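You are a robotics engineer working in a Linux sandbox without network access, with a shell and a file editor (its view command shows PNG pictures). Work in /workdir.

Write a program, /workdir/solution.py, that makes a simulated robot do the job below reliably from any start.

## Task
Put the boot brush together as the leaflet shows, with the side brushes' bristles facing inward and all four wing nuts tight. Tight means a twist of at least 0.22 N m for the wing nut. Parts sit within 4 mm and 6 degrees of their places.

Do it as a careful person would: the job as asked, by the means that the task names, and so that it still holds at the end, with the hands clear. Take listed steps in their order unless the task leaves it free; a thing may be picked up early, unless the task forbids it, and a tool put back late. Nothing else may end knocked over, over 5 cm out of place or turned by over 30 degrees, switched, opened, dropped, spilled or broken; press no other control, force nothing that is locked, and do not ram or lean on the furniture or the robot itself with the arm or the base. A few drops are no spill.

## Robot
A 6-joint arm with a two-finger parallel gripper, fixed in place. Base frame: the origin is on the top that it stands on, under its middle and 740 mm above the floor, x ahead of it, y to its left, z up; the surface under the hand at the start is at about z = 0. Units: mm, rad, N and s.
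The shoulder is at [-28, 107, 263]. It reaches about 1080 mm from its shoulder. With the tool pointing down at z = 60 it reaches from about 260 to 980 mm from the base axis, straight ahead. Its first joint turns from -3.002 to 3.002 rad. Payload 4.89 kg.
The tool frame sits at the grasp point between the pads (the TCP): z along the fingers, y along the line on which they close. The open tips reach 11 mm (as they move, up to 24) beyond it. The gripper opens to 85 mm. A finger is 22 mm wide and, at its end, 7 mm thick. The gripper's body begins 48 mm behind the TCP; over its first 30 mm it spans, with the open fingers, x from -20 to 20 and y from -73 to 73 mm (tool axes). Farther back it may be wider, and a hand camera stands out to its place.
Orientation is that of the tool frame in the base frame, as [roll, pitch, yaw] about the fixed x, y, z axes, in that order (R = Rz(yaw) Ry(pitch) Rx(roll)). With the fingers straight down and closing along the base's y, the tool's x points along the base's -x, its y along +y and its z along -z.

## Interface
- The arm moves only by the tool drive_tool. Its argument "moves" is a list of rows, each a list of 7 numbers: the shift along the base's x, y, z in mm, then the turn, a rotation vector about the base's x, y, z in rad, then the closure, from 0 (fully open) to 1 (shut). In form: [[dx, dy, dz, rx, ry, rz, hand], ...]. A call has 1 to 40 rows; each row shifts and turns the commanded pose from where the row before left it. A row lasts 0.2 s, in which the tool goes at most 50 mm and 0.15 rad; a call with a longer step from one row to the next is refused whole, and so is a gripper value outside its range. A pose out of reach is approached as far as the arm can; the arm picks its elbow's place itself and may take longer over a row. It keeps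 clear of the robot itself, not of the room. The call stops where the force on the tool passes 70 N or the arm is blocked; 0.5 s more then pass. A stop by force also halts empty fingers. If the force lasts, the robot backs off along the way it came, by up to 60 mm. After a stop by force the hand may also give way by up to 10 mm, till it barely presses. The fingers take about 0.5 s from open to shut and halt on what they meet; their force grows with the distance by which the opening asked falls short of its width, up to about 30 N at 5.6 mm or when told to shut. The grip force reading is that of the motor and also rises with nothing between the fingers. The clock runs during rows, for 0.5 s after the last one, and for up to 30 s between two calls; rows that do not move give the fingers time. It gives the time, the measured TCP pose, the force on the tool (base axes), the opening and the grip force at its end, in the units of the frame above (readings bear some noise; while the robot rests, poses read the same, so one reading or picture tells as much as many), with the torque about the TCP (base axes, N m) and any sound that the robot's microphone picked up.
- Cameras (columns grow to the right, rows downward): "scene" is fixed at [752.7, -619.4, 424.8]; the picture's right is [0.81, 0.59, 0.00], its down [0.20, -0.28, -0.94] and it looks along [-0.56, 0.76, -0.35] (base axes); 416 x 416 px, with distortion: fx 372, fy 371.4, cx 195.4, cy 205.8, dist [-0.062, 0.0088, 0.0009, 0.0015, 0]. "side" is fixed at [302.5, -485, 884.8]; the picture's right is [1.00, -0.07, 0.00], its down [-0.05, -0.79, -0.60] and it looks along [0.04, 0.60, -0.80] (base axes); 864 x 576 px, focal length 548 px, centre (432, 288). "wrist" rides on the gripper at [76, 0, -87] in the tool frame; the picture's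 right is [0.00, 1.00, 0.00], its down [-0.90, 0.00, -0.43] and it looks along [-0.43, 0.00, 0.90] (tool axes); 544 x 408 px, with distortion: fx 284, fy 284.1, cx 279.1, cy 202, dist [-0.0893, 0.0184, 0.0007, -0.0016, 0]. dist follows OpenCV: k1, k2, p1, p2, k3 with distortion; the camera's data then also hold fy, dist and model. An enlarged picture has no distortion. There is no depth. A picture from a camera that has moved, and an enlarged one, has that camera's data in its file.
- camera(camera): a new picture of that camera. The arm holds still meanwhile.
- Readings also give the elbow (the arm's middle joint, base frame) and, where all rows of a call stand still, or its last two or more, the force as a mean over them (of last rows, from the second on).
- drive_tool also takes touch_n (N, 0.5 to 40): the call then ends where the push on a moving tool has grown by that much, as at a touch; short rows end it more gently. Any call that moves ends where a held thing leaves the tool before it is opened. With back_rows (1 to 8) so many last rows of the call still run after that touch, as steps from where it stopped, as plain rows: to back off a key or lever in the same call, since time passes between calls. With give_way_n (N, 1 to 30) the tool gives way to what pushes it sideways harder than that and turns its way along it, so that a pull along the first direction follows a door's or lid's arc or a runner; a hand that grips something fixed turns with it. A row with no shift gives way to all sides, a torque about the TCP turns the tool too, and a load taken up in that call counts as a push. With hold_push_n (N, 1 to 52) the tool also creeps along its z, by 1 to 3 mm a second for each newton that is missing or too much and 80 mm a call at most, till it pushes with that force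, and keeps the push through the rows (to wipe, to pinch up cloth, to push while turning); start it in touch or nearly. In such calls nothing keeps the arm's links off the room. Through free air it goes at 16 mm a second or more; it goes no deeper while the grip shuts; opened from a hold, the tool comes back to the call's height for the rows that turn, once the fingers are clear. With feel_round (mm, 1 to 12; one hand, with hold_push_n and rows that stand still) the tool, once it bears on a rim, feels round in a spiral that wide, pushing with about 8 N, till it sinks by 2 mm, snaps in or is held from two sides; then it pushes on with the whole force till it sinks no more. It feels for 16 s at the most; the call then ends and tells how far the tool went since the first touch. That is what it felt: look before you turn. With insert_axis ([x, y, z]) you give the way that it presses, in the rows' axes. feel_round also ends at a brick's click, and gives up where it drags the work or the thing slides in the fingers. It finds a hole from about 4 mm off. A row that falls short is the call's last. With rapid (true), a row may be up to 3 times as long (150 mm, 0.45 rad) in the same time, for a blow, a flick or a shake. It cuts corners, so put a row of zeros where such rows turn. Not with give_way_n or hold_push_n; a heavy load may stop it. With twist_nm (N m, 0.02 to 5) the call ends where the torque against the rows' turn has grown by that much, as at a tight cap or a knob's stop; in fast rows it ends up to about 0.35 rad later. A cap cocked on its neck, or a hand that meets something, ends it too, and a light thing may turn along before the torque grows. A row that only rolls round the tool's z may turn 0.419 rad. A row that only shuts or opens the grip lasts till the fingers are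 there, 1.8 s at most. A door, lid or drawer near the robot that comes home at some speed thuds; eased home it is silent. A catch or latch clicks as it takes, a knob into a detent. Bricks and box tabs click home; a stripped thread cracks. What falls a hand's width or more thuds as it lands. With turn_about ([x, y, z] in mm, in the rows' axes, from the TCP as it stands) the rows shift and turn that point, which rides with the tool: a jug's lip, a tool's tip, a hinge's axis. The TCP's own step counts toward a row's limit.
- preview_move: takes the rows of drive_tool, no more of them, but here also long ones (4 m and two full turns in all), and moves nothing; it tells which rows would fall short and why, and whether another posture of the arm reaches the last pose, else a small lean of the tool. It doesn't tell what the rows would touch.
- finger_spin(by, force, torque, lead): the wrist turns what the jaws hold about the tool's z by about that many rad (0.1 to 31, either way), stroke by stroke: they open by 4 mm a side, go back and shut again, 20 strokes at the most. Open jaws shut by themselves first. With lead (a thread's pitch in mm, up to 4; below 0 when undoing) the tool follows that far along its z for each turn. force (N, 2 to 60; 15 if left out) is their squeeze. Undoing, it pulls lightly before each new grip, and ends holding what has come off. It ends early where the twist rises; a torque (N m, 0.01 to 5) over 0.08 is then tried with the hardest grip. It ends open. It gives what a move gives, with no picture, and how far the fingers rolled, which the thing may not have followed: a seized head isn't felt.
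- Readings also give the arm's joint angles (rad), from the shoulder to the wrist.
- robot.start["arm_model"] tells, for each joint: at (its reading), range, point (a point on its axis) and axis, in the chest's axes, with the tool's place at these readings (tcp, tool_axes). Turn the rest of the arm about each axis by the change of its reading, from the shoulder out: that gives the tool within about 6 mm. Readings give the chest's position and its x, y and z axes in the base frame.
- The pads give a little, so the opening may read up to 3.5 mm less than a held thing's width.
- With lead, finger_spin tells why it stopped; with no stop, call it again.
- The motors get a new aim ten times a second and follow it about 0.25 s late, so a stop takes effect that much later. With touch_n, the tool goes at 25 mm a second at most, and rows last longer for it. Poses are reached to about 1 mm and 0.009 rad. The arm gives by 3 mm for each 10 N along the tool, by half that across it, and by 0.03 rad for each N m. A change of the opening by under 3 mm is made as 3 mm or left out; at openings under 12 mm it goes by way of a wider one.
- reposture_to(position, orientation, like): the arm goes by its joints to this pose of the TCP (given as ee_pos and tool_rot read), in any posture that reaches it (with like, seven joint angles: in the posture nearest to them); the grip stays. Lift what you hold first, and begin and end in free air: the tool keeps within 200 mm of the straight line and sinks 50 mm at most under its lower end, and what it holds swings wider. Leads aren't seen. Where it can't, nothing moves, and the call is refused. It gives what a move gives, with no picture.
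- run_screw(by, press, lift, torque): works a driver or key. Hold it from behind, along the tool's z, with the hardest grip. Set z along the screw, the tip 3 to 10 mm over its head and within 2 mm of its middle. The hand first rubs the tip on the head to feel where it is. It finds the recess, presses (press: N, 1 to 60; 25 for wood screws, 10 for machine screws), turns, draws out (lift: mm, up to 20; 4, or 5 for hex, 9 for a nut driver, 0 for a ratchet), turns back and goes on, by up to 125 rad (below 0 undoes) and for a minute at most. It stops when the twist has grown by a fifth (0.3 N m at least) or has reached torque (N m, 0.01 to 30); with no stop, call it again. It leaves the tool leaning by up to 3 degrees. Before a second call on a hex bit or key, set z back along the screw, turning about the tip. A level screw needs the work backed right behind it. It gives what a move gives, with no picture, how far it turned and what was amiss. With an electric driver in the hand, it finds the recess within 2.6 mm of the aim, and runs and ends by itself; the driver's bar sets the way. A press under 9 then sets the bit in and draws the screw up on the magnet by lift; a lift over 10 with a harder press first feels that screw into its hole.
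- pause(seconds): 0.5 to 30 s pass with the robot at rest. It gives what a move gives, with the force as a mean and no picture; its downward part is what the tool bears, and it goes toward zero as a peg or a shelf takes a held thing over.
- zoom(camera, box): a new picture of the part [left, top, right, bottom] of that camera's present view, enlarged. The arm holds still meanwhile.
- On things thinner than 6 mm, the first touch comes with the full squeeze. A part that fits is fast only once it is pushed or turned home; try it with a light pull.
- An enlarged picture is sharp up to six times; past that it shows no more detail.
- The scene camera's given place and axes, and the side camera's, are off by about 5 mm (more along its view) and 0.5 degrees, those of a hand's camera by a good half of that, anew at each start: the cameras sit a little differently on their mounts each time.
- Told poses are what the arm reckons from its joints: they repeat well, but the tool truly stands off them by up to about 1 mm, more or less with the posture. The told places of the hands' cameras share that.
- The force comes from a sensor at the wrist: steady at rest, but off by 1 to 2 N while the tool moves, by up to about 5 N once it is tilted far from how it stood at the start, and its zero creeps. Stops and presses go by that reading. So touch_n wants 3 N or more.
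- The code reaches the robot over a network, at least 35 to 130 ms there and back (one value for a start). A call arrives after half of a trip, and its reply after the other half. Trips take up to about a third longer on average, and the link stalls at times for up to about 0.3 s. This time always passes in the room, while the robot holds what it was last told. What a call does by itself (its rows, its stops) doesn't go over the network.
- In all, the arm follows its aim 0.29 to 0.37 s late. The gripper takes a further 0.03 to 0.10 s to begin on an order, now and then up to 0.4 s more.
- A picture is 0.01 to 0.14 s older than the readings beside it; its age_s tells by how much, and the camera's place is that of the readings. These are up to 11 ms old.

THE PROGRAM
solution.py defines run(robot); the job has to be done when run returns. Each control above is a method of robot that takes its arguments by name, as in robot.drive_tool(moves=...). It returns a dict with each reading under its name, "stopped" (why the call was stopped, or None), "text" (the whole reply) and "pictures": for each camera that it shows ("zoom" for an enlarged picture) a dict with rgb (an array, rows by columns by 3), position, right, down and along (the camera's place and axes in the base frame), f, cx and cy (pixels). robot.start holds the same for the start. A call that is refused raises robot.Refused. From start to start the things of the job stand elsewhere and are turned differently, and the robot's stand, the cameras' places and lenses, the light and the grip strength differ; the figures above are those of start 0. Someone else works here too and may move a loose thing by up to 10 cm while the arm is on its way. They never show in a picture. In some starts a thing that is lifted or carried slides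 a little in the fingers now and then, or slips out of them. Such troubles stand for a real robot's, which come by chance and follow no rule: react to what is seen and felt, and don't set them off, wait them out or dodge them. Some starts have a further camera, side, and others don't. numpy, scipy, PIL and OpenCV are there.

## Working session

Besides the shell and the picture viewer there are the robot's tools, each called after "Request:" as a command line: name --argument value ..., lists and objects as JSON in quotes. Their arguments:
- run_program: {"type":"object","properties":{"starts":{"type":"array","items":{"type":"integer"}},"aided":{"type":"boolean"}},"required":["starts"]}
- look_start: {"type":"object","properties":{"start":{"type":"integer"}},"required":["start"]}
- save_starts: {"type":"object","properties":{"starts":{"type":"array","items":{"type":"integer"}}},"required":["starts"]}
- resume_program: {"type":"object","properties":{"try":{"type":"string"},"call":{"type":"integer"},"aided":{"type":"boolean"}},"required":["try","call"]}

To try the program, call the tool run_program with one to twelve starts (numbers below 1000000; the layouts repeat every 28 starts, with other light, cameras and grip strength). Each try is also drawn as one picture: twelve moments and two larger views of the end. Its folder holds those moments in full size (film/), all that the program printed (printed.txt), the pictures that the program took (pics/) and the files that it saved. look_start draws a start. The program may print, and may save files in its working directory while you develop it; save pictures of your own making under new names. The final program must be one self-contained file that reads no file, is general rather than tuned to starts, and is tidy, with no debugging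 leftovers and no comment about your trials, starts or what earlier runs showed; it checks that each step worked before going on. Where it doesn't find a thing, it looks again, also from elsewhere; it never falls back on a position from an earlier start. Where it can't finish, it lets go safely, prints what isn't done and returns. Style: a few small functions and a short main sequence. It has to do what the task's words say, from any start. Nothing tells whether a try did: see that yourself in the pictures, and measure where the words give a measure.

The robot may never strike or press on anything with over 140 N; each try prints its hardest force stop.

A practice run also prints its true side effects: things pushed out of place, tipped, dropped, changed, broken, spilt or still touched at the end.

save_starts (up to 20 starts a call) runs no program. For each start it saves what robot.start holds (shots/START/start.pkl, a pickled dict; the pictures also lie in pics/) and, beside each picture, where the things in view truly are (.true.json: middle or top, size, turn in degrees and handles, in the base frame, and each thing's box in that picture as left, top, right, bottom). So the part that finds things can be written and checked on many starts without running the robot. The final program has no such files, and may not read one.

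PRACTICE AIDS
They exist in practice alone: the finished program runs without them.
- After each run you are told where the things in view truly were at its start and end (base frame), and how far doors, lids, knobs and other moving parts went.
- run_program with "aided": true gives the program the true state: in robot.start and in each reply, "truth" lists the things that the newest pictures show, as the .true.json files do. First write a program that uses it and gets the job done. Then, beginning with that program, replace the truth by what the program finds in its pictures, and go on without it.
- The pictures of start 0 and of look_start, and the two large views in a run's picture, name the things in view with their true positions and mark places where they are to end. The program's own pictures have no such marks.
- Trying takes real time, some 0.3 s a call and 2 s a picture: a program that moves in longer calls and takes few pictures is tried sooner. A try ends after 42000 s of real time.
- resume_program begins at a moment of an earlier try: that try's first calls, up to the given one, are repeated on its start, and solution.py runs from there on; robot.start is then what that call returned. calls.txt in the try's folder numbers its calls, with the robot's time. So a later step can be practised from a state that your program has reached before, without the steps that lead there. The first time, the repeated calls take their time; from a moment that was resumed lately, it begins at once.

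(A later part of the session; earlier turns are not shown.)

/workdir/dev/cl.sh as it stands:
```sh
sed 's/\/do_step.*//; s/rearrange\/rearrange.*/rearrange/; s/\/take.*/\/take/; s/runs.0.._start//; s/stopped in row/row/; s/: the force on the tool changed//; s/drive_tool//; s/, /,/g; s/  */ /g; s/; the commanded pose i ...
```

Request:
run_program --starts '[0,2,3,10,13,21]' --aided true

```text
start 0: the program ran to its end; ended at 1128 s after 654 calls; force stops 0; side effects: none; picture: runs/023_start0/film.png
truly, at the start (base frame, mm): mud scraper bar middle [456.0, -25.0, 29.0], turned -45.0 degrees; sole brush middle [224.0, 125.0, 28.0], turned -45.0 degrees; sole brush middle [41.0, 288.0, 28.0], turned -45.0 degrees; sole brush middle [387.0, -139.0, 26.0], turned -90.0 degrees; spacer rail middle [216.0, 385.0, 24.0], turned -45.0 degrees; side brush middle [159.0, 442.0, 32.0], turned -45.0 degrees; top bar middle [160.0, 529.0, 15.0], turned -47.0 degrees; spacer rail middle [484.0, 117.0, 24.0], turned -45.0 degrees; side brush middle [541.0, 60.0, 32.0], turned 135.0 degrees; top bar middle [610.0, -28.0, 15.0], turned -44.0 degrees; wing nut middle [14.0, 417.0, 19.0], turned 45.0 degrees; wing nut middle [53.0, 378.0, 19.0], turned 45.0 degrees; wing nut middle [92.0, 339.0, 19.0], turned 45.0 degrees; wing nut middle [131.0, 300.0, 19.0], turned 45.0 degrees; boot brush leaflet middle [509.0, 380.0, 133.0], turned -44.0 degrees; boot brush plate middle [329.0, 230.0, 67.0], turned -45.0 degrees
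truly, at the end (base frame, mm): mud scraper bar middle [456.0, -25.0, 29.0], turned -45.0 degrees; sole brush middle [339.0, 240.0, 36.0], turned -45.0 degrees; sole brush middle [362.0, 274.0, 34.0], turned 136.0 degrees; sole brush middle [375.0, 276.0, 70.0], turned 135.0 degrees; spacer rail middle [216.0, 385.0, 24.0], turned -45.0 degrees; side brush middle [159.0, 442.0, 32.0], turned -45.0 degrees; top bar middle [160.0, 529.0, 15.0], turned -47.0 degrees; spacer rail middle [484.0, 117.0, 24.0], turned -45.0 degrees; side brush middle [541.0, 60.0, 32.0], turned 135.0 degrees; top bar middle [610.0, -28.0, 15.0], turned -44.0 degrees; wing nut middle [14.0, 417.0, 19.0], turned 45.0 degrees; wing nut middle [53.0, 378.0, 19.0], turned 45.0 degrees; wing nut middle [92.0, 339.0, 19.0], turned 45.0 degrees; wing nut middle [131.0, 301.0, 19.0], turned 45.0 degrees; boot brush leaflet middle [509.0, 380.0, 133.0], turned -44.0 degrees; boot brush plate middle [329.0, 230.0, 67.0], turned -45.0 degrees
Setback: dropped
Setback: the sole brush does not go onto its studs
Setback: the sole brush has moved
Setback: the fingers met something beside the sole brush
Setback: the sole brush has moved
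Setback: the fingers missed the sole brush
Setback: the fingers met something beside the sole brush
Not done; still to be fitted: sole brush, sole brush, spacer rail, spacer rail, side brush, side brush, top bar, top bar, wing nut, wing nut, wing nut, wing nut, mud scraper bar.
real 2094 s, cpu 696 s, sim 1128 s, 134 pictures

start 2: the program ran to its end; ended at 2887 s after 1803 calls; force stops 0; side effects: none; picture: runs/023_start2/film.png
truly, at the start (base frame, mm): mud scraper bar middle [421.0, 11.0, 29.0], turned -45.0 degrees; sole brush middle [189.0, 161.0, 28.0], turned -45.0 degrees; sole brush middle [6.0, 324.0, 28.0], turned -45.0 degrees; sole brush middle [356.0, -104.0, 26.0], turned -172.0 degrees; spacer rail middle [194.0, 437.0, 24.0], turned 140.0 degrees; side brush middle [124.0, 477.0, 32.0], turned -45.0 degrees; top bar middle [67.0, 534.0, 15.0], turned -45.0 degrees; spacer rail middle [449.0, 152.0, 24.0], turned -45.0 degrees; side brush middle [500.0, 79.0, 32.0], turned 134.0 degrees; top bar middle [562.0, 39.0, 15.0], turned -45.0 degrees; wing nut middle [-21.0, 453.0, 19.0], turned 45.0 degrees; wing nut middle [-4.0, 413.0, 18.0], turned -10.0 degrees; wing nut middle [57.0, 375.0, 19.0], turned 45.0 degrees; wing nut middle [95.0, 336.0, 19.0], turned 45.0 degrees
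truly, at the end (base frame, mm): mud scraper bar middle [243.0, 214.0, 37.0], turned 136.0 degrees; sole brush middle [304.0, 276.0, 36.0], turned 135.0 degrees; sole brush middle [338.0, 310.0, 36.0], turned 135.0 degrees; sole brush middle [270.0, 242.0, 36.0], turned 135.0 degrees; spacer rail middle [230.0, 350.0, 46.0], turned 135.0 degrees; side brush middle [240.0, 339.0, 83.0], turned -45.0 degrees; top bar middle [230.0, 351.0, 112.0], turned -45.0 degrees; spacer rail middle [379.0, 203.0, 46.0], turned -46.0 degrees; side brush middle [368.0, 212.0, 83.0], turned 135.0 degrees; top bar middle [378.0, 202.0, 112.0], turned -46.0 degrees; wing nut middle [345.0, 168.0, 128.0], turned -166.0 degrees; wing nut middle [412.0, 236.0, 128.0], turned -165.0 degrees; wing nut middle [264.0, 384.0, 128.0], turned -166.0 degrees; wing nut middle [196.0, 316.0, 128.0], turned 44.0 degrees; boot brush plate middle [294.0, 265.0, 67.0], turned -45.0 degrees; blue work board middle [265.0, 237.0, 5.0], turned -45.0 degrees
Setback: the fingers met something beside the spacer rail
Setback: dropped
Setback: dropped
Setback: dropped
Setback: the wing nut has moved
Setback: a move ended early (stopped in row 2: the held thing left the tool; the commanded pose is now the measured one)
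Setback: no wing nut can be taken
Setback: a move ended early (stopped in row 8: the held thing left the tool; the commanded pose is now the measured one)
Setback: dropped
The boot brush is assembled.
real 4496 s, cpu 868 s, sim 2887 s, 267 pictures

start 3: the program ran to its end; ended at 2364 s after 1525 calls; force stops 0; side effects: none; picture: runs/023_start3/film.png
truly, at the start (base frame, mm): mud scraper bar middle [456.0, -25.0, 29.0], turned -45.0 degrees; sole brush middle [224.0, 125.0, 28.0], turned -45.0 degrees; sole brush middle [41.0, 288.0, 28.0], turned -45.0 degrees; sole brush middle [343.0, -113.0, 26.0], turned -167.0 degrees; spacer rail middle [216.0, 385.0, 24.0], turned -45.0 degrees; side brush middle [159.0, 442.0, 32.0], turned -45.0 degrees; top bar middle [103.0, 498.0, 15.0], turned -45.0 degrees; spacer rail middle [484.0, 117.0, 24.0], turned -45.0 degrees; side brush middle [541.0, 60.0, 32.0], turned 135.0 degrees; top bar middle [598.0, 3.0, 15.0], turned -45.0 degrees; wing nut middle [2.0, 408.0, 18.0], turned -43.0 degrees; wing nut middle [53.0, 378.0, 19.0], turned 45.0 degrees; wing nut middle [92.0, 339.0, 19.0], turned 45.0 degrees; wing nut middle [131.0, 300.0, 19.0], turned 45.0 degrees; boot brush plate middle [329.0, 230.0, 67.0], turned -45.0 degrees; boot brush leaflet middle [514.0, 381.0, 133.0], turned -44.0 degrees
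truly, at the end (base frame, mm): mud scraper bar middle [456.0, -25.0, 29.0], turned -45.0 degrees; sole brush middle [339.0, 240.0, 36.0], turned 135.0 degrees; sole brush middle [372.0, 275.0, 36.0], turned 135.0 degrees; sole brush middle [304.0, 206.0, 36.0], turned 135.0 degrees; spacer rail middle [265.0, 316.0, 46.0], turned -45.0 degrees; side brush middle [274.0, 305.0, 83.0], turned -45.0 degrees; top bar middle [265.0, 316.0, 112.0], turned -45.0 degrees; spacer rail middle [413.0, 166.0, 46.0], turned -45.0 degrees; side brush middle [402.0, 177.0, 83.0], turned 134.0 degrees; top bar middle [414.0, 166.0, 112.0], turned -45.0 degrees; wing nut middle [504.0, 224.0, 10.0], turned -53.0 degrees; wing nut middle [379.0, 132.0, 128.0], turned 14.0 degrees; wing nut middle [299.0, 349.0, 128.0], turned 43.0 degrees; wing nut middle [231.0, 281.0, 128.0], turned 49.0 degrees; boot brush leaflet middle [516.0, 383.0, 133.0], turned -44.0 degrees; boot brush plate middle [328.0, 230.0, 67.0], turned -45.0 degrees
Setback: the fingers met something beside the sole brush
Setback: dropped
Setback: dropped
Setback: dropped
Setback: dropped
Setback: the fingers met something beside the wing nut
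Setback: the fingers met something beside the wing nut
Setback: the fingers met something beside the wing nut
Setback: the fingers met something beside the wing nut
Setback: the fingers met something beside the wing nut
Setback: the fingers met something beside the wing nut
Not done; still to be fitted: wing nut, mud scraper bar.
real 3900 s, cpu 947 s, sim 2364 s, 247 pictures

start 10: the program ran to its end; ended at 1659 s after 1105 calls; force stops 0; side effects: none; picture: runs/023_start10/film.png
truly, at the start (base frame, mm): mud scraper bar middle [456.0, -25.0, 29.0], turned -45.0 degrees; sole brush middle [224.0, 125.0, 28.0], turned -45.0 degrees; sole brush middle [41.0, 288.0, 28.0], turned -45.0 degrees; sole brush middle [384.0, -152.0, 25.0], turned -94.0 degrees; spacer rail middle [216.0, 385.0, 24.0], turned -45.0 degrees; side brush middle [159.0, 442.0, 32.0], turned -45.0 degrees; top bar middle [163.0, 542.0, 15.0], turned 145.0 degrees; spacer rail middle [484.0, 117.0, 24.0], turned -45.0 degrees; side brush middle [536.0, 49.0, 32.0], turned -59.0 degrees; top bar middle [598.0, 3.0, 15.0], turned -45.0 degrees; wing nut middle [22.0, 427.0, 18.0], turned 96.0 degrees; wing nut middle [54.0, 363.0, 18.0], turned -70.0 degrees; wing nut middle [92.0, 339.0, 19.0], turned 45.0 degrees; wing nut middle [131.0, 300.0, 19.0], turned 45.0 degrees; boot brush leaflet middle [491.0, 392.0, 133.0], turned -45.0 degrees; folded green t-shirt middle [484.0, 757.0, 36.0], turned 136.0 degrees
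truly, at the end (base frame, mm): mud scraper bar middle [277.0, 180.0, 37.0], turned -45.0 degrees; sole brush middle [340.0, 241.0, 36.0], turned -45.0 degrees; sole brush middle [373.0, 274.0, 36.0], turned -45.0 degrees; sole brush middle [305.0, 208.0, 36.0], turned 135.0 degrees; spacer rail middle [266.0, 315.0, 46.0], turned -45.0 degrees; side brush middle [276.0, 305.0, 83.0], turned -45.0 degrees; top bar middle [266.0, 315.0, 112.0], turned 135.0 degrees; spacer rail middle [414.0, 167.0, 46.0], turned -45.0 degrees; side brush middle [403.0, 178.0, 83.0], turned 135.0 degrees; top bar middle [414.0, 167.0, 112.0], turned -45.0 degrees; wing nut middle [448.0, 200.0, 128.0], turned 14.0 degrees; wing nut middle [380.0, 133.0, 128.0], turned 175.0 degrees; wing nut middle [300.0, 349.0, 128.0], turned -136.0 degrees; wing nut middle [232.0, 281.0, 128.0], turned 46.0 degrees; boot brush plate middle [329.0, 230.0, 67.0], turned -45.0 degrees; blue work board middle [300.0, 202.0, 5.0], turned -45.0 degrees
Setback: dropped
Setback: a move ended early (stopped in row 2: the held thing left the tool; the commanded pose is now the measured one)
The boot brush is assembled.
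real 2617 s, cpu 281 s, sim 1659 s, 127 pictures

start 13: the program ran to its end; ended at 3266 s after 1895 calls; force stops 0; side effects: none; picture: runs/023_start13/film.png
truly, at the start (base frame, mm): mud scraper bar middle [305.0, -340.0, 29.0], turned -90.0 degrees; sole brush middle [247.0, -70.0, 28.0], turned -90.0 degrees; sole brush middle [233.0, 175.0, 28.0], turned -90.0 degrees; sole brush middle [198.0, -347.0, 28.0], turned 63.0 degrees; spacer rail middle [416.0, 120.0, 24.0], turned -87.0 degrees; side brush middle [432.0, 190.0, 32.0], turned 82.0 degrees; top bar middle [425.0, 280.0, 15.0], turned -90.0 degrees; spacer rail middle [402.0, -260.0, 24.0], turned 101.0 degrees; side brush middle [425.0, -340.0, 32.0], turned 90.0 degrees; top bar middle [425.0, -420.0, 15.0], turned -90.0 degrees; wing nut middle [305.0, 285.0, 19.0], turned 0.0 degrees; wing nut middle [305.0, 230.0, 19.0], turned 0.0 degrees; wing nut middle [307.0, 162.0, 18.0], turned -145.0 degrees; wing nut middle [305.0, 120.0, 19.0], turned 0.0 degrees
truly, at the end (base frame, mm): mud scraper bar middle [306.0, -341.0, 29.0], turned -90.0 degrees; sole brush middle [410.0, -71.0, 36.0], turned 90.0 degrees; sole brush middle [458.0, -70.0, 36.0], turned -89.0 degrees; sole brush middle [361.0, -70.0, 36.0], turned 90.0 degrees; spacer rail middle [409.0, 35.0, 46.0], turned -90.0 degrees; side brush middle [409.0, 19.0, 83.0], turned -90.0 degrees; top bar middle [409.0, 35.0, 112.0], turned -90.0 degrees; spacer rail middle [410.0, -175.0, 46.0], turned 90.0 degrees; side brush middle [411.0, -161.0, 83.0], turned 90.0 degrees; top bar middle [410.0, -176.0, 112.0], turned -90.0 degrees; wing nut middle [362.0, -175.0, 128.0], turned -89.0 degrees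; wing nut middle [457.0, 35.0, 128.0], turned -20.0 degrees; wing nut middle [430.0, -57.0, 54.0], turned 92.0 degrees; wing nut middle [361.0, 35.0, 128.0], turned -30.0 degrees; boot brush leaflet middle [628.0, -73.0, 133.0], turned -91.0 degrees; boot brush plate middle [394.0, -70.0, 67.0], turned -90.0 degrees
Setback: dropped
Setback: the fingers met something beside the sole brush
Setback: no sole brush can be taken
Setback: dropped
Setback: dropped
Setback: the fingers missed the wing nut
Setback: dropped
Setback: a move ended early (stopped in row 5: the held thing left the tool; the commanded pose is now the measured one)
Setback: dropped
Setback: no wing nut can be taken
Setback: no wing nut can be taken
Setback: no wing nut can be taken
Setback: no wing nut can be taken
Setback: no wing nut can be taken
Setback: no wing nut can be taken
Not done; still to be fitted: wing nut, mud scraper bar.
real 5129 s, cpu 1409 s, sim 3266 s, 329 pictures

start 21: the program ran to its end; ended at 1306 s after 773 calls; force stops 0; side effects: none; picture: runs/023_start21/film.png
truly, at the start (base frame, mm): mud scraper bar middle [456.0, -25.0, 29.0], turned -45.0 degrees; sole brush middle [224.0, 125.0, 28.0], turned -45.0 degrees; sole brush middle [41.0, 288.0, 28.0], turned -45.0 degrees; sole brush middle [375.0, -154.0, 25.0], turned 1.0 degrees; spacer rail middle [216.0, 385.0, 24.0], turned -45.0 degrees; side brush middle [159.0, 442.0, 32.0], turned -45.0 degrees; top bar middle [103.0, 498.0, 15.0], turned -45.0 degrees; spacer rail middle [484.0, 117.0, 24.0], turned -45.0 degrees; side brush middle [541.0, 60.0, 32.0], turned 135.0 degrees; top bar middle [590.0, -12.0, 15.0], turned -40.0 degrees; wing nut middle [14.0, 417.0, 19.0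], turned 45.0 degrees; wing nut middle [53.0, 378.0, 19.0], turned 45.0 degrees; wing nut middle [92.0, 339.0, 19.0], turned 45.0 degrees; wing nut middle [117.0, 293.0, 18.0], turned 42.0 degrees; boot brush leaflet middle [503.0, 383.0, 133.0], turned -46.0 degrees; boot brush plate middle [329.0, 230.0, 67.0], turned -45.0 degrees
truly, at the end (base frame, mm): mud scraper bar middle [456.0, -25.0, 29.0], turned -45.0 degrees; sole brush middle [340.0, 239.0, 36.0], turned -45.0 degrees; sole brush middle [374.0, 274.0, 36.0], turned 135.0 degrees; sole brush middle [370.0, 228.0, 72.0], turned 45.0 degrees; spacer rail middle [216.0, 385.0, 24.0], turned -45.0 degrees; side brush middle [159.0, 442.0, 32.0], turned -45.0 degrees; top bar middle [103.0, 498.0, 15.0], turned -45.0 degrees; spacer rail middle [484.0, 117.0, 24.0], turned -45.0 degrees; side brush middle [541.0, 60.0, 32.0], turned 135.0 degrees; top bar middle [590.0, -12.0, 15.0], turned -40.0 degrees; wing nut middle [14.0, 417.0, 19.0], turned 45.0 degrees; wing nut middle [53.0, 378.0, 19.0], turned 45.0 degrees; wing nut middle [92.0, 339.0, 19.0], turned 45.0 degrees; wing nut middle [119.0, 295.0, 17.0], turned 42.0 degrees; boot brush plate middle [329.0, 230.0, 67.0], turned -45.0 degrees; blue work board middle [301.0, 201.0, 5.0], turned -45.0 degrees
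Setback: dropped
Setback: dropped
Setback: the fingers met something beside the sole brush
Setback: the fingers met something beside the sole brush
Setback: the fingers met something beside the sole brush
Setback: the fingers met something beside the sole brush
Setback: the fingers missed the sole brush
Setback: the fingers met something beside the sole brush
Not done; still to be fitted: sole brush, spacer rail, spacer rail, side brush, side brush, top bar, top bar, wing nut, wing nut, wing nut, wing nut, mud scraper bar.
real 2283 s, cpu 778 s, sim 1306 s, 152 pictures
```

```bash
cd /workdir; for s in 0 21; do echo == $s; grep "SETBACK\|REARRANGE\|SURVEY\|FAILED\|DROP\|TRUTH\|INSPECT\|FITTED\|pick_up.*row\|row.*pick_up" runs/023_start$s/log.txt | tail -n +2 | bash dev/cl.sh 150; done; for s in 2 3; do grep -m1 -B4 "SETBACK" runs/023_start$s/log.txt | bash dev/cl.sh 150; done
```

```text
== 0
 90.9 INSPECT sole(0,-148,-0.3|0|0) shots 15
 137.1 FITTED sole brush call 78 real 248
 148.1 INSPECT sole(-245,-163,-0.3|-179|0) shots 20
 186.5 DROP sole(-1,41,134.1|0|0) call 101
 189.0 SETBACK dropped line_up/fit_bar
 265.6 SURVEY shots 23 cpu 90 sole(302,-219,-9.5|135|3)
 265.6 TRUTH (-1,14,8.0|0|0) (-8,57,5.0|182|97) (302,-219,-9.0|-44|4)
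 305.6 INSPECT sole(302,-219,-9.3|135|3) shots 36
 404.5 SETBACK the sole brush does not go onto its studs fit_bar
 470.4 SURVEY shots 42 cpu 89 
 470.4 TRUTH (-1,14,8.0|0|0) (-9,56,7.0|182|93) (-1,65,39.0|180|9)
 504.3 INSPECT sole(-43,130,2.3|-178|89) shots 55
 530.4 SETBACK the sole brush has moved pick_up/rearrange
 589.2 SURVEY shots 58 cpu 86 
 589.2 TRUTH (-1,14,8.0|0|0) (-8,56,6.0|182|94) (-1,65,39.0|180|9)
 625.3 INSPECT-FAILED sole(-396,-67,-12.9|-90|76) shots 71
 638.0 INSPECT-FAILED sole(1,64,9.0|179|0) shots 73
 650.4 INSPECT-FAILED sole(-394,0,-11.8|-89|75) shots 75
 662.8 INSPECT sole(-35,129,3.0|-178|88) shots 77
 691.0 #432 {t: 5} -> row 4 [389.4,326.0,100.2] F [1.7,2.3,3.2] M [-0.01,0.06,0.01] gap 52.4 pick_up/rearrange
 691.0 SETBACK the fingers met something beside the sole brush pick_up/rearrange
 748.1 SURVEY shots 80 cpu 90 sole(-8,58,9.4|-178|72)
 748.1 TRUTH (-1,15,8.0|0|0) (-8,55,7.0|181|93) (0,65,39.0|180|9)
 782.1 INSPECT-FAILED sole(-8,58,9.4|-178|72) shots 93
 795.2 INSPECT sole(-407,-28,-5.7|-90|93) shots 95
 817.5 SETBACK the sole brush has moved pick_up/rearrange
 877.3 SURVEY shots 98 cpu 89 
 877.3 TRUTH (0,15,8.0|0|0) (-8,55,7.0|181|93) (0,65,39.0|180|9)
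 913.3 INSPECT-FAILED sole(369,-168,16.9|-89|104) shots 111
 928.8 INSPECT sole(-394,-133,-4.2|89|96) shots 113
 969.6 SETBACK the fingers missed the sole brush pick_up/rearrange
1028.3 SURVEY shots 116 cpu 88 
1028.3 TRUTH (-1,14,8.0|0|0) (-8,55,7.0|181|93) (0,65,39.0|180|9)
1068.8 INSPECT-FAILED sole(396,-169,-13.0|89|73) shots 129
1081.8 INSPECT sole(3,109,-6.8|0|96) shots 131
1113.1 #651 {t: 5} -> row 6 [401.8,298.2,79.3] F [-2.1,-0.8,4.7] M [-0.05,-0.05,-0.02] gap 59.6 pick_up/rearrange
1113.1 SETBACK the fingers met something beside the sole brush pick_up/rearrange
== 21
 89.7 INSPECT sole(0,-148,0.2|0|0) shots 15
 137.9 FITTED sole brush call 80 real 257
 148.7 INSPECT sole(-244,-163,0.3|0|0) shots 20
 182.3 DROP sole(0,18,133.7|0|0) call 108
 184.8 SETBACK dropped line_up/fit_bar
 259.1 SURVEY shots 23 cpu 88 sole(304,-238,-8.2|46|3) sole(-4,21,43.2|178|0)
 259.1 TRUTH (0,15,8.0|0|0) (-5,21,46.0|-1|0) (305,-237,-9.0|46|4)
 292.9 INSPECT sole(-5,21,45.3|178|0) shots 36
 348.2 FITTED sole brush call 272 real 662
 355.7 INSPECT sole(304,-238,-9.0|46|3) shots 41
 384.8 DROP sole(66,-71,128.3|8|0) call 295
 387.2 SETBACK dropped line_up/fit_bar
 439.0 SURVEY shots 44 cpu 89 sole(62,-117,1.7|-169|108)
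 439.0 TRUTH (0,15,8.0|0|0) (0,63,8.0|180|0) (64,-118,-3.0|11|110)
 477.8 INSPECT sole(63,-117,-0.3|-169|109) shots 57
 527.9 REARRANGE sole(63,-117,-0.3|-169|109) True gap 38.7 -> sole(0,30,46.0|90|179)
 534.6 INSPECT sole(1,30,44.8|-86|179) shots 60
 584.0 REARRANGE sole(1,30,44.8|-86|179) True gap 36.1 -> sole(6,30,46.0|89|128)
 591.6 INSPECT sole(-31,29,43.4|-89|85) shots 63
 613.9 #415 {t: 5} -> row 13 [338.2,283.5,107.5] F [1.1,-0.7,-0.2] M [0.08,0.14,0.02] gap 53.9 pick_up/rearrange
 613.9 SETBACK the fingers met something beside the sole brush pick_up/rearrange
 671.3 SURVEY shots 66 cpu 85 sole(-31,30,45.8|-89|83)
 671.3 TRUTH (1,14,8.0|0|0) (0,63,8.0|180|0) (-11,31,43.0|91|97)
 707.1 INSPECT sole(-10,31,45.5|90|90) shots 79
 746.0 REARRANGE sole(-10,31,45.5|90|90) True gap 38.5 -> sole(5,30,46.0|89|38)
 753.6 INSPECT sole(10,29,42.9|-89|86) shots 82
 776.3 #499 {t: 5} -> row 15 [366.9,254.3,106.7] F [0.6,-0.4,-0.4] M [0.05,0.06,0.0] gap 53.9 pick_up/rearrange
 776.3 SETBACK the fingers met something beside the sole brush pick_up/rearrange
 833.5 SURVEY shots 85 cpu 93 sole(31,29,46.5|90|87)
 833.5 TRUTH (1,14,8.0|0|0) (0,63,8.0|180|0) (30,30,43.0|90|97)
 874.1 INSPECT sole(9,28,45.6|-89|82) shots 98
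 892.0 #555 {t: 5} -> row 14 [366.5,253.0,109.2] F [1.2,-0.6,-0.2] M [0.09,0.14,0.02] gap 54.3 pick_up/rearrange
 892.0 SETBACK the fingers met something beside the sole brush pick_up/rearrange
 946.2 SURVEY shots 101 cpu 88 sole(28,30,45.5|90|97)
 946.2 TRUTH (1,14,8.0|0|0) (0,63,8.0|180|0) (30,31,43.0|90|97)
 986.8 INSPECT sole(9,29,44.1|-89|82) shots 114
1010.4 #612 {t: 5} -> row 14 [345.3,231.1,109.1] F [0.7,0.5,0.5] M [-0.08,0.1,0.01] gap 54.3 pick_up/rearrange
1010.4 SETBACK the fingers met something beside the sole brush pick_up/rearrange
1068.0 SURVEY shots 117 cpu 86 
1068.0 TRUTH (1,14,8.0|0|0) (0,63,8.0|180|0) (31,30,43.0|90|97)
1103.8 INSPECT sole(405,-67,-12.8|89|93) shots 130
1136.3 SETBACK the fingers missed the sole brush pick_up/rearrange
1196.0 SURVEY shots 133 cpu 91 sole(9,30,45.7|-89|82)
1196.0 TRUTH (1,14,8.0|0|0) (0,63,8.0|180|0) (31,30,43.0|90|97)
1231.8 INSPECT sole(30,30,44.6|90|90) shots 146
1271.1 REARRANGE sole(30,30,44.6|90|90) True gap 38.5 -> sole(6,30,46.0|89|38)
1278.7 INSPECT sole(11,27,44.2|-90|87) shots 149
1297.5 #770 {t: 5} -> row 14 [345.2,230.5,106.6] F [0.3,-0.2,-0.1] M [0.02,-0.01,0.0] gap 54.3 pick_up/rearrange
1297.5 SETBACK the fingers met something beside the sole brush pick_up/rearrange
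 322.4 FITTED spacer rail call 196 real 485
 328.4 INSPECT spac(190,31,-0.3|89|0) shots 35
 336.0 fit spacer rail [37] q 0.89 d [-0.19 -0.22 0. 0. 0. 0.06] [pick_up,take]
 341.6 #210 {t: 5} -> row 16 [450.0,151.9,61.0] F [0.3,-0.3,1.6] M [0.07,0.01,0.01] gap 43.9 pick_up/take
 341.6 SETBACK the fingers met something beside the spacer rail pick_up/take
 142.0 FITTED sole brush call 82 real 261
 148.0 INSPECT sole(-245,-163,-0.1|179|0) shots 20
 164.1 fit sole brush [22] q 0.81 d [-1.57 -0.61 0. -0. 0. 0.04] [pick_up,take]
 167.3 #95 {t: 5} -> row 9 [63.2,267.3,68.1] F [-0.1,0.2,0.6] M [-0.02,0.0,0.02] gap 46.5 pick_up/take
 167.3 SETBACK the fingers met something beside the sole brush pick_up/take
```

```bash
cd /workdir; ls; ls runs | tail -20; wc -l src/*; cat src/s4_arm.py
```

```text
dev
pics
runs
shots
solution.py
src
start0
019_start17
019_start8
020_start17
021_start33
021_start45
021_start50
021_start52
022_start32
022_start36
022_start37
022_start42
022_start44
022_start55
022_start78
023_start0
023_start10
023_start13
023_start2
023_start21
023_start3
   92 src/s1_geometry.py
  143 src/s2_models.py
  227 src/s3_vision.py
  137 src/s4_arm.py
  238 src/s5_bench.py
  207 src/s6_handling.py
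  183 src/s7_fitting.py
   78 src/s8_main.py
 1305 total
from s3_vision import *
# ---------------------------------------------------------------- the arm

SHOULDER = np.array([60.0, 0.0, 263.0])
ROBOT_BODY = np.array([box((-120, 152), (-210, 135), (0, 100)), box((-5, 125), (-65, 65), (0, 330))])
NORMAL, FLIPPED = 1, -1


class Setback(Exception):
    """A step did not work; a fresh attempt may."""


def arm_state(tool, posture):
    """The six joint angles for this tool pose, and a frame at the wrist whose x leads to the fourth joint."""
    axis = tool[:3, 2]
    wrist = tool[:3, 3] - 242 * axis - SHOULDER
    swing = np.arctan2(wrist[1], wrist[0]) - np.arcsin(min(1, 134 / norm(wrist[:2])))
    ahead, left, up = frame(yaw=swing)[:3, :3].T
    link = posture * unit(np.cross(left, axis))
    out, rise = (wrist + 100 * link) @ ahead, (wrist + 100 * link) @ up
    span = np.clip(np.hypot(out, rise), 40, 816.9)
    elbow = np.arccos((span ** 2 - 425 ** 2 - 392 ** 2) / (2 * 425 * 392))
    lift = np.arctan2(out, rise) - np.arccos((425 ** 2 + span ** 2 - 392 ** 2) / (2 * 425 * span))
    bend = (lift + elbow - np.arctan2(link @ up, -link @ ahead) + 1.4) % (2 * pi) - 1.4
    roll = np.arctan2(np.cross(link, tool[:3, 0]) @ axis, link @ tool[:3, 0])
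    joint = np.eye(4)
    joint[:3] = np.c_[link, left, np.cross(link, left), wrist + SHOULDER]
    return np.array([swing, lift, elbow, bend, posture * np.arccos(axis @ left), roll]), joint


def in_reach(tool, posture):
    (swing, lift, elbow, bend, wrist, roll), joint = arm_state(tool, posture)
    meets_pole = swing > 0.55 and lift < -0.22
    return (abs(swing) < 2.9 and -1 < lift < 1.9 and 0.3 < elbow < 2.75 and -1.13 < bend < 4.7 and 0.25 < abs(wrist) < 2.9
            and abs(roll) < 3.02 and norm((joint[:3, 3] - SHOULDER)[:2]) > 150 and not meets_pole)


def wrist_boxes(tool, posture):
    return np.array([tool @ box((-42, 42), (-42, 42), (-290, -170)),
                     arm_state(tool, posture)[1] @ box((55, 145), (-180, 50), (-45, 45))])


def straight(start, end, stride=40.0):
    step = step_between(start, end)
    count = int(max(norm(step[:3]) / stride, norm(step[3:]) / 0.13)) + 1
    return [stepped(start, step * k / count) for k in range(1, count + 1)]


def arc(start, end, posture, inward):
    """A swing about the first joint, drawn inward on its way, that turns the last joint within its range."""
    change = arm_state(end, posture)[0] - arm_state(start, posture)[0]
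    spin = change[0] - change[5]
    rest = step_between(start, frame(yaw=-spin) @ end)[3:]
    first, last = (np.array([np.arctan2(y, x), np.hypot(x, y), z]) for x, y, z in (p[:3, 3] - SHOULDER for p in (start, end)))
    length = norm((last - first) * [max(first[1], last[1]), 1, 1]) + pi * abs(inward)
    count, path = int(max(length / 40, (abs(spin) + norm(rest)) / 0.13)) + 1, []
    for share in np.arange(1, count + 1) / count:
        angle, radius, height = first + (last - first) * share - [0, inward * np.sin(pi * share), 0]
        path.append(frame(yaw=spin * share) @ nudge([0, 0, 0, *rest * share]) @ start)
        path[-1][:3, 3] = SHOULDER + [radius * np.cos(angle), radius * np.sin(angle), height]
    return path


class Arm:
    """The robot's controls in terms of poses. `aim` is the commanded pose, `pose` the measured one."""

    def __init__(self, robot):
        self.robot, self.opening = robot, 85.0
        self.read(robot.start)
        self.aim = self.pose

    def read(self, reply):
        self.pose = frame(*reply["ee_pos"], *reply["tool_rot"][::-1])
        self.posture = NORMAL if reply["joint angles"][5] > 0 else FLIPPED
        self.gap, self.twist, self.stopped = reply["finger_gap"], reply["wrist_torque"][2], reply["stopped"]
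        return reply

    def rows(self, path):
        closure = float(np.clip(1 - self.opening / 85, 0, 1))
        return [[*step_between(start, end).tolist(), closure] for start, end in zip([self.aim, *path], path)]

    def can_follow(self, path):
        path = path[::-(len(path) // 40 + 1)][::-1]
        return "every row is in reach" in self.robot.preview_move(moves=self.rows(path))["text"]

    def follow(self, path, **stops):
        """Drives along the path; tells whether it came to the end."""
        for begin in range(0, len(path), 40):
            piece = path[begin:begin + 40]
            reply = self.read(self.robot.drive_tool(moves=self.rows(piece), **stops))
            self.aim = piece[-1]
            if self.stopped or "out of reach" in reply["text"]:
                self.aim = self.pose
                return False
        return True

    def run(self, path, **stops):
        if not self.follow(path, **stops):
            raise Setback(f"a move ended early ({self.stopped or 'out of reach'})")

    def move(self, goal, **stops):
        self.run(straight(self.aim, goal), **stops)

    def feel(self, goal, force):
        """Moves slowly toward the goal, and creeps the last bit; tells whether it met something on the way."""
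        path = straight(self.aim, goal, 1.5)
        return not self.follow(path[-9::-3][::-1] + path[-8:], touch_n=force)

    def settle(self, goal, lever=20.0, within=0.4):
        """Corrects the aim until the measured pose is true to the goal at `lever` mm from the TCP."""
        self.move(goal)
        for _ in range(6):
            error = step_between(self.pose, goal)
            if norm(error[:2]) + lever * max(0, abs(error[5]) - 0.003) < within and abs(error[2]) < 1:
                return
            self.move(stepped(self.aim, 0.7 * error))

    def grip(self, opening):
        self.opening = opening
        self.follow([self.aim])
        return self.gap

    def close(self):
        """Shuts the fingers in short steps, so that nothing is flicked away."""
        while self.opening > 16 and self.gap < self.opening + 2:
            self.grip(self.opening - 4.5)
        return self.grip(0)

    def roll(self, angle, sink=0.0, stride=0.4, **stops):
        """Turns the tool about its own z, clockwise from above, while it sinks; tells whether it came to the end."""
        count = int(abs(angle) / stride) + 1
        return self.follow([self.aim @ frame(z=sink * k / count, yaw=angle * k / count) for k in range(1, count + 1)], **stops)

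    def flip(self):
        angles = np.insert(arm_state(self.aim, -self.posture)[0], 2, 0)
        self.read(self.robot.reposture_to(position=self.aim[:3, 3].tolist(), like=angles.tolist(),
                                          orientation=Rotation.from_matrix(self.aim[:3, :3]).as_euler("xyz").tolist()))
```

```bash
cd /workdir; cat src/s6_handling.py
```

```text
from s5_bench import *
# ---------------------------------------------------------------- picking up and putting down

def locate(bench, part, views):
    """The best pose of a part around its place, or None; a nut that fits none of its rests may lean on something."""
    shape, others, found = part.shape, bench.things(part), []
    size, cell, least = (100, 1.0, 0.45) if shape is NUT else (340, 2.0, 0.55)
    edge_map = EdgeMap(views, frame(*part.middle[:2], part.bottom + 3), (size, size), cell)
    leaning = [NUT.grounded(frame(roll=roll) @ frame(yaw=spin)) for roll, spin in product(np.arange(1, 6) / 2, np.arange(-3, 4) * 0.4)]
    for attitudes, count in (([rest.pose for rest in shape.rests], 3), (leaning, 1)):
        guesses = [part.pose, *(raised(guess, -3) for turn in attitudes for guess in edge_map.candidates(shape, turn)[:count])]
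        found += [fit_loose(views, shape, guess, others, 4) for guess in guesses]
        quality, best = max((item for item in found if could_lie_so(bench, item[1], others)), key=lambda item: item[0], default=(0, part))
        if shape is not NUT or quality > 0.6:
            break
    return best.pose if quality > least else None


def inspect(bench, part):
    """Measures a part in two close views and corrects the list of loose parts; tells whether it is there."""
    views, heading = [], heading_of(part.pose)
    for sign in (-1, 1):
        if part.shape is NUT:
            bench.view_from_above(part.middle + apply(frame(yaw=heading), [0, sign * 70, 0]), 120, heading)
            views.append(bench.look(part.middle, 3))
        else:
            bench.view_from_above(part.middle + apply(frame(yaw=heading), [sign * 40, sign * 20, 0]), 150, heading + pi / 2)
            views.append(bench.look())
    bench.loose, bench.doubtful = ([other for other in parts if other is not part] for parts in (bench.loose, bench.doubtful))
    if (pose := locate(bench, part, views)) is not None:
        part.pose = pose
        bench.loose.append(part)
    return pose is not None


def grasps_of(shape, rests, leans):
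    """Tool poses in the frame of a part that rests in such a way, each with the width gripped, best first."""
    grasps, offsets = [], np.arange(-5, 6) / 7 if shape.hole else [0]
    for rest in rests:
        for offset, turn, lean, tip in product(offsets, (0, pi), leans, rest.tips):
            tips = frame(offset * shape.hole, 0, tip + 11 * abs(np.sin(lean)), turn, lean)
            cost = abs(offset) + 1.5 * abs(lean) + (tip - rest.tips[0]) / 30 + rest.width / 100
            grasps.append((cost, inv(rest.pose) @ tips @ frame(z=fingertip(rest.width)) @ DOWN, rest.width))
    return [(grasp, width) for _, grasp, width in sorted(grasps, key=lambda item: item[0])]


def way_in(tool, rise):
    """The tool pose from which the open fingers come down onto a thing, square to their closing line."""
    closing = tool[:3, 1]
    return frame(*rise * unit([0, 0, 1] - closing[2] * closing)) @ tool


def approach(bench, part, grasps, targets, most_roll=pi):
    """Chooses a grasp and a target at which the hand fits, and brings it near; returns the target or None."""
    arm, obstacles = bench.arm, bench.obstacles(part)
    failures = [sum(is_alike(part.pose @ grasp, tool) for tool in bench.failed_picks) for grasp, _ in grasps]
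    grasps = [grasp for allowed in (0, 1) for grasp, count in zip(grasps, failures) if count == allowed]
    for (play, least), posture in product(((8, 1.5), (5, 0.5), (3, -0.5)), (arm.posture, -arm.posture)):
        def usable(tool, gaps, least):
            return (all(in_reach(way_in(tool, rise), posture) for rise in (0, 60, max(60, 200 - tool[2, 3])))
                    and all(bench.room(way_in(tool, rise), gap, posture, obstacles) > least
                            for rise, gap in zip((0, 0, 25, 50), gaps[:1] + gaps[1:] * 3)))

        def first_target(grasp, width):
            return next((target for target in targets if arm_state(target @ grasp, posture)[0][5] < most_roll
                         and usable(target @ grasp, (width, width + 4), 0)), None)

        plans = ((grasp, width, first_target(grasp, width)) for grasp, width in grasps
                 if usable(part.pose @ grasp, (width, width + 2 * play), least))
        for grasp, width, target in islice((plan for plan in plans if plan[2] is not None), 5):
            if not bench.adopt(posture):
                break
            arm.grip(width + 2 * play)
            pick, place = part.pose @ grasp, target @ grasp
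            up, over = (raised(tool, max(0, 190 - tool[2, 3])) for tool in (pick, place))
            route = bench.route(way_in(pick, 50))
            if route and arm.can_follow([*route, pick, up, *arc(up, over, posture, 0), *straight(over, place)]):
                arm.run(route)
                part.grasp, part.width = grasp, width
                return target
    return None


def pick_up(bench, part, slack=3.0, deeper=0.0):
    """From the pose above it: a last look, then feels down, grips and lifts."""
    arm, shape = bench.arm, part.shape
    view = bench.look(part.middle, 3 if shape is NUT else 1)
    result = fit([view], shape, part.pose, (1.5, 1.5, 0.01, 0.002, 0.002, 0.03), 2.5, bench.things(part), frame(*part.middle))
    if result.quality < (0.4 if shape is NUT else 0.5):
        raise Setback(f"the {shape.name} has moved")
    part.pose = result.pose
    tool = part.pose @ part.grasp
    bench.failed_picks.append(tool)
    arm.settle(way_in(tool, 45), within=0.8)
    if arm.feel(raised(tool, -deeper), 5):
        if arm.pose[2, 3] > tool[2, 3] + 3:
            raise Setback(f"the fingers met something beside the {shape.name}")
        tool = raised(tool, arm.pose[2, 3] - tool[2, 3] + fingertip(part.width) - fingertip(arm.gap) + 0.3)
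    arm.settle(tool, within=0.6)
    if abs(arm.close() - part.width) > slack or arm.gap < 2:
        raise Setback(f"the fingers missed the {shape.name}")
    part.grasp = part.grasp @ nudge(step_between(np.eye(4), inv(part.pose @ part.grasp) @ arm.pose) * [1, 0, 1, 0, 1, 0])
    bench.held, part.width = part, arm.gap
    arm.move(way_in(tool, 50))
    bench.failed_picks.pop()


def let_go(bench):
    arm, part = bench.arm, bench.held
    part.pose, bench.held = arm.pose @ inv(part.grasp), None
    arm.grip(part.width + 5)
    arm.feel(way_in(arm.aim, 25), 15)
    arm.move(way_in(arm.aim, 35))


def set_down(bench, target):
    arm, tool = bench.arm, target @ bench.held.grasp
    if not bench.go(raised(tool, 45)):
        raise Setback("there is no clear way to a free place")
    arm.feel(raised(tool, -12), 4)
    arm.move(raised(arm.aim, 2 * abs(tool[2, 1])))
    let_go(bench)


def is_handy(spot):
    """Whether the hand can come down onto this spot in both of the wrist's postures."""
    return all(any(in_reach(spot @ frame(z=height, yaw=yaw) @ DOWN, posture) for yaw in (0, pi))
               for height, posture in product((30, 190), (NORMAL, FLIPPED)))


def free_places(bench, part, turn):
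    """Poses on the board, handy and near ones first, at which the part, so turned, is well apart from the others.

    Failing that, a bar may lie across the sole brushes, and the scraper across a top bar, where the hand can lie level.
    """
    others, pose = np.concatenate([other.boxes for other in bench.things(part)]), raised(part.shape.grounded(turn), 2)
    spots = sorted((bench.plate.pose @ frame(x, y) for x in range(-320, 321, 40) for y in (-155, -100, -45, 10, 60)),
                   key=lambda spot: (not is_handy(spot), distance(spot, part.pose)))
    poses = [spot @ frame(yaw=yaw * pi / 4) @ pose for spot in spots for yaw in range(8)]
    perches = [bar.pose @ frame(z=TOP.height) for bar in bench.fitted if bar.shape is TOP and part.shape is SCRAPER]
    if part.shape is not NUT and len(bench.fitted) > 1:
        perches.append(bench.plate.pose @ frame(0, 30, BRISTLE_TOP))
    return ([pose for pose in poses if clearance(pose @ part.shape.boxes, others).min() > 45]
            + [perch @ frame(yaw=yaw) @ pose for perch in perches for yaw in (pi / 2, -pi / 2)])


def wing_tip_grasps(nut):
    """Grasps on the wing tips of a lying nut, and how it is turned once the hand has leaned over with it."""
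    top, wings = nut.pose[:3, 2], nut.pose[:3, 0]
    level = frame(*apply(nut.pose, [0, 0, 16]), np.arctan2(top[1], top[0]))
    roll = 0.4 * wings[2] * np.sign(wings @ level[:3, 1])
    hold, depth = level @ frame(roll=roll), level[2, 3] - nut.bottom - 32 * abs(roll) - 1
    grasps = [inv(nut.pose) @ hold @ frame(corner, 0, -depth, pitch=lean) @ frame(-11, 0, fingertip(41), pi) @ DOWN
              for lean, corner in ((0.2, 4.5), (0, 12), (0.35, 3))]
    return [(grasp, 41) for grasp in grasps], frame(pitch=-1.15) @ inv(hold) @ nut.pose


def ways_to_move(part):
    """Grasps, the part's turn when it is set down and how much deeper to feel: first those that stand it up."""
    shape, rest = part.shape, part.rest
    if shape is NUT and rest is not shape.rests[0]:
        yield *wing_tip_grasps(part), 3.0
    if rest.tip_over:
        yield grasps_of(shape, [rest], (0, 0.4, -0.4, 0.8, -0.8)), frame(roll=rest.tip_over) @ rest.pose, 0.0
    lying = part.pose if shape is NUT else rest.pose
    turns = [frame(yaw=k * pi / 8) @ lying for k in range(8 if shape is NUT else 1)]
    height = np.ptp(apply(lying, shape.hull)[:, 2])
    square = [shape.resting(turn, (1.5, 0.3 * height)) for turn in turns] if shape is NUT else [rest]
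    yield grasps_of(shape, square, (0, 0.3, -0.3, 0.6, -0.6, 0.9, -0.9)), lying, 0.0
    for slant in (0.25, 0.45, 0.6):
        slanted = [shape.resting(frame(roll=roll) @ turn, (0.5 * height, 0.68 * height)) for roll in (-slant, slant) for turn in turns]
        yield grasps_of(shape, slanted, (0, 0.3, -0.3)), lying, 0.0


def rearrange(bench, part):
    """Takes a part to a free place, turning it toward upright if the hand has room; tells whether that worked."""
    for grasps, turn, deeper in ways_to_move(part):
        if (target := approach(bench, part, grasps, free_places(bench, part, turn))) is not None:
            pick_up(bench, part, 30, deeper)
            set_down(bench, target)
            placed = Part(part.shape, target)
            part.pose = frame(*placed.middle[:2], placed.bottom - 2) @ part.shape.grounded(part.pose)
            return True
    return False


def take(bench, shape, seats, grasps, most_roll=pi):
    """Picks up a part of this kind so that it can go to one of the seats; returns that seat.

    One that lies on the work comes first, then those that stand upright, then the nearest, and last the doubtful ones.
    """
    def rank(part):
        in_the_way = (abs(apply(inv(bench.plate.pose), part.middle)[:2]) < (150, 105)).all()
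        return not in_the_way, part.rest is not shape.rests[0], distance(part.pose, targets[0])

    targets = [bench.plate.pose @ seat for seat in seats]
    listed, doubtful = ([part for part in parts if part.shape is shape] for parts in (bench.loose, bench.doubtful))
    for part in sorted(listed, key=rank) + doubtful[:6]:
        for _ in range(6):
            if not inspect(bench, part):
                break
            if part.rest is shape.rests[0] and (target := approach(bench, part, grasps, targets, most_roll)) is not None:
                pick_up(bench, part)
                return inv(bench.plate.pose) @ target
            if not rearrange(bench, part):
                break
    raise Setback(f"no {shape.name} can be taken")
```

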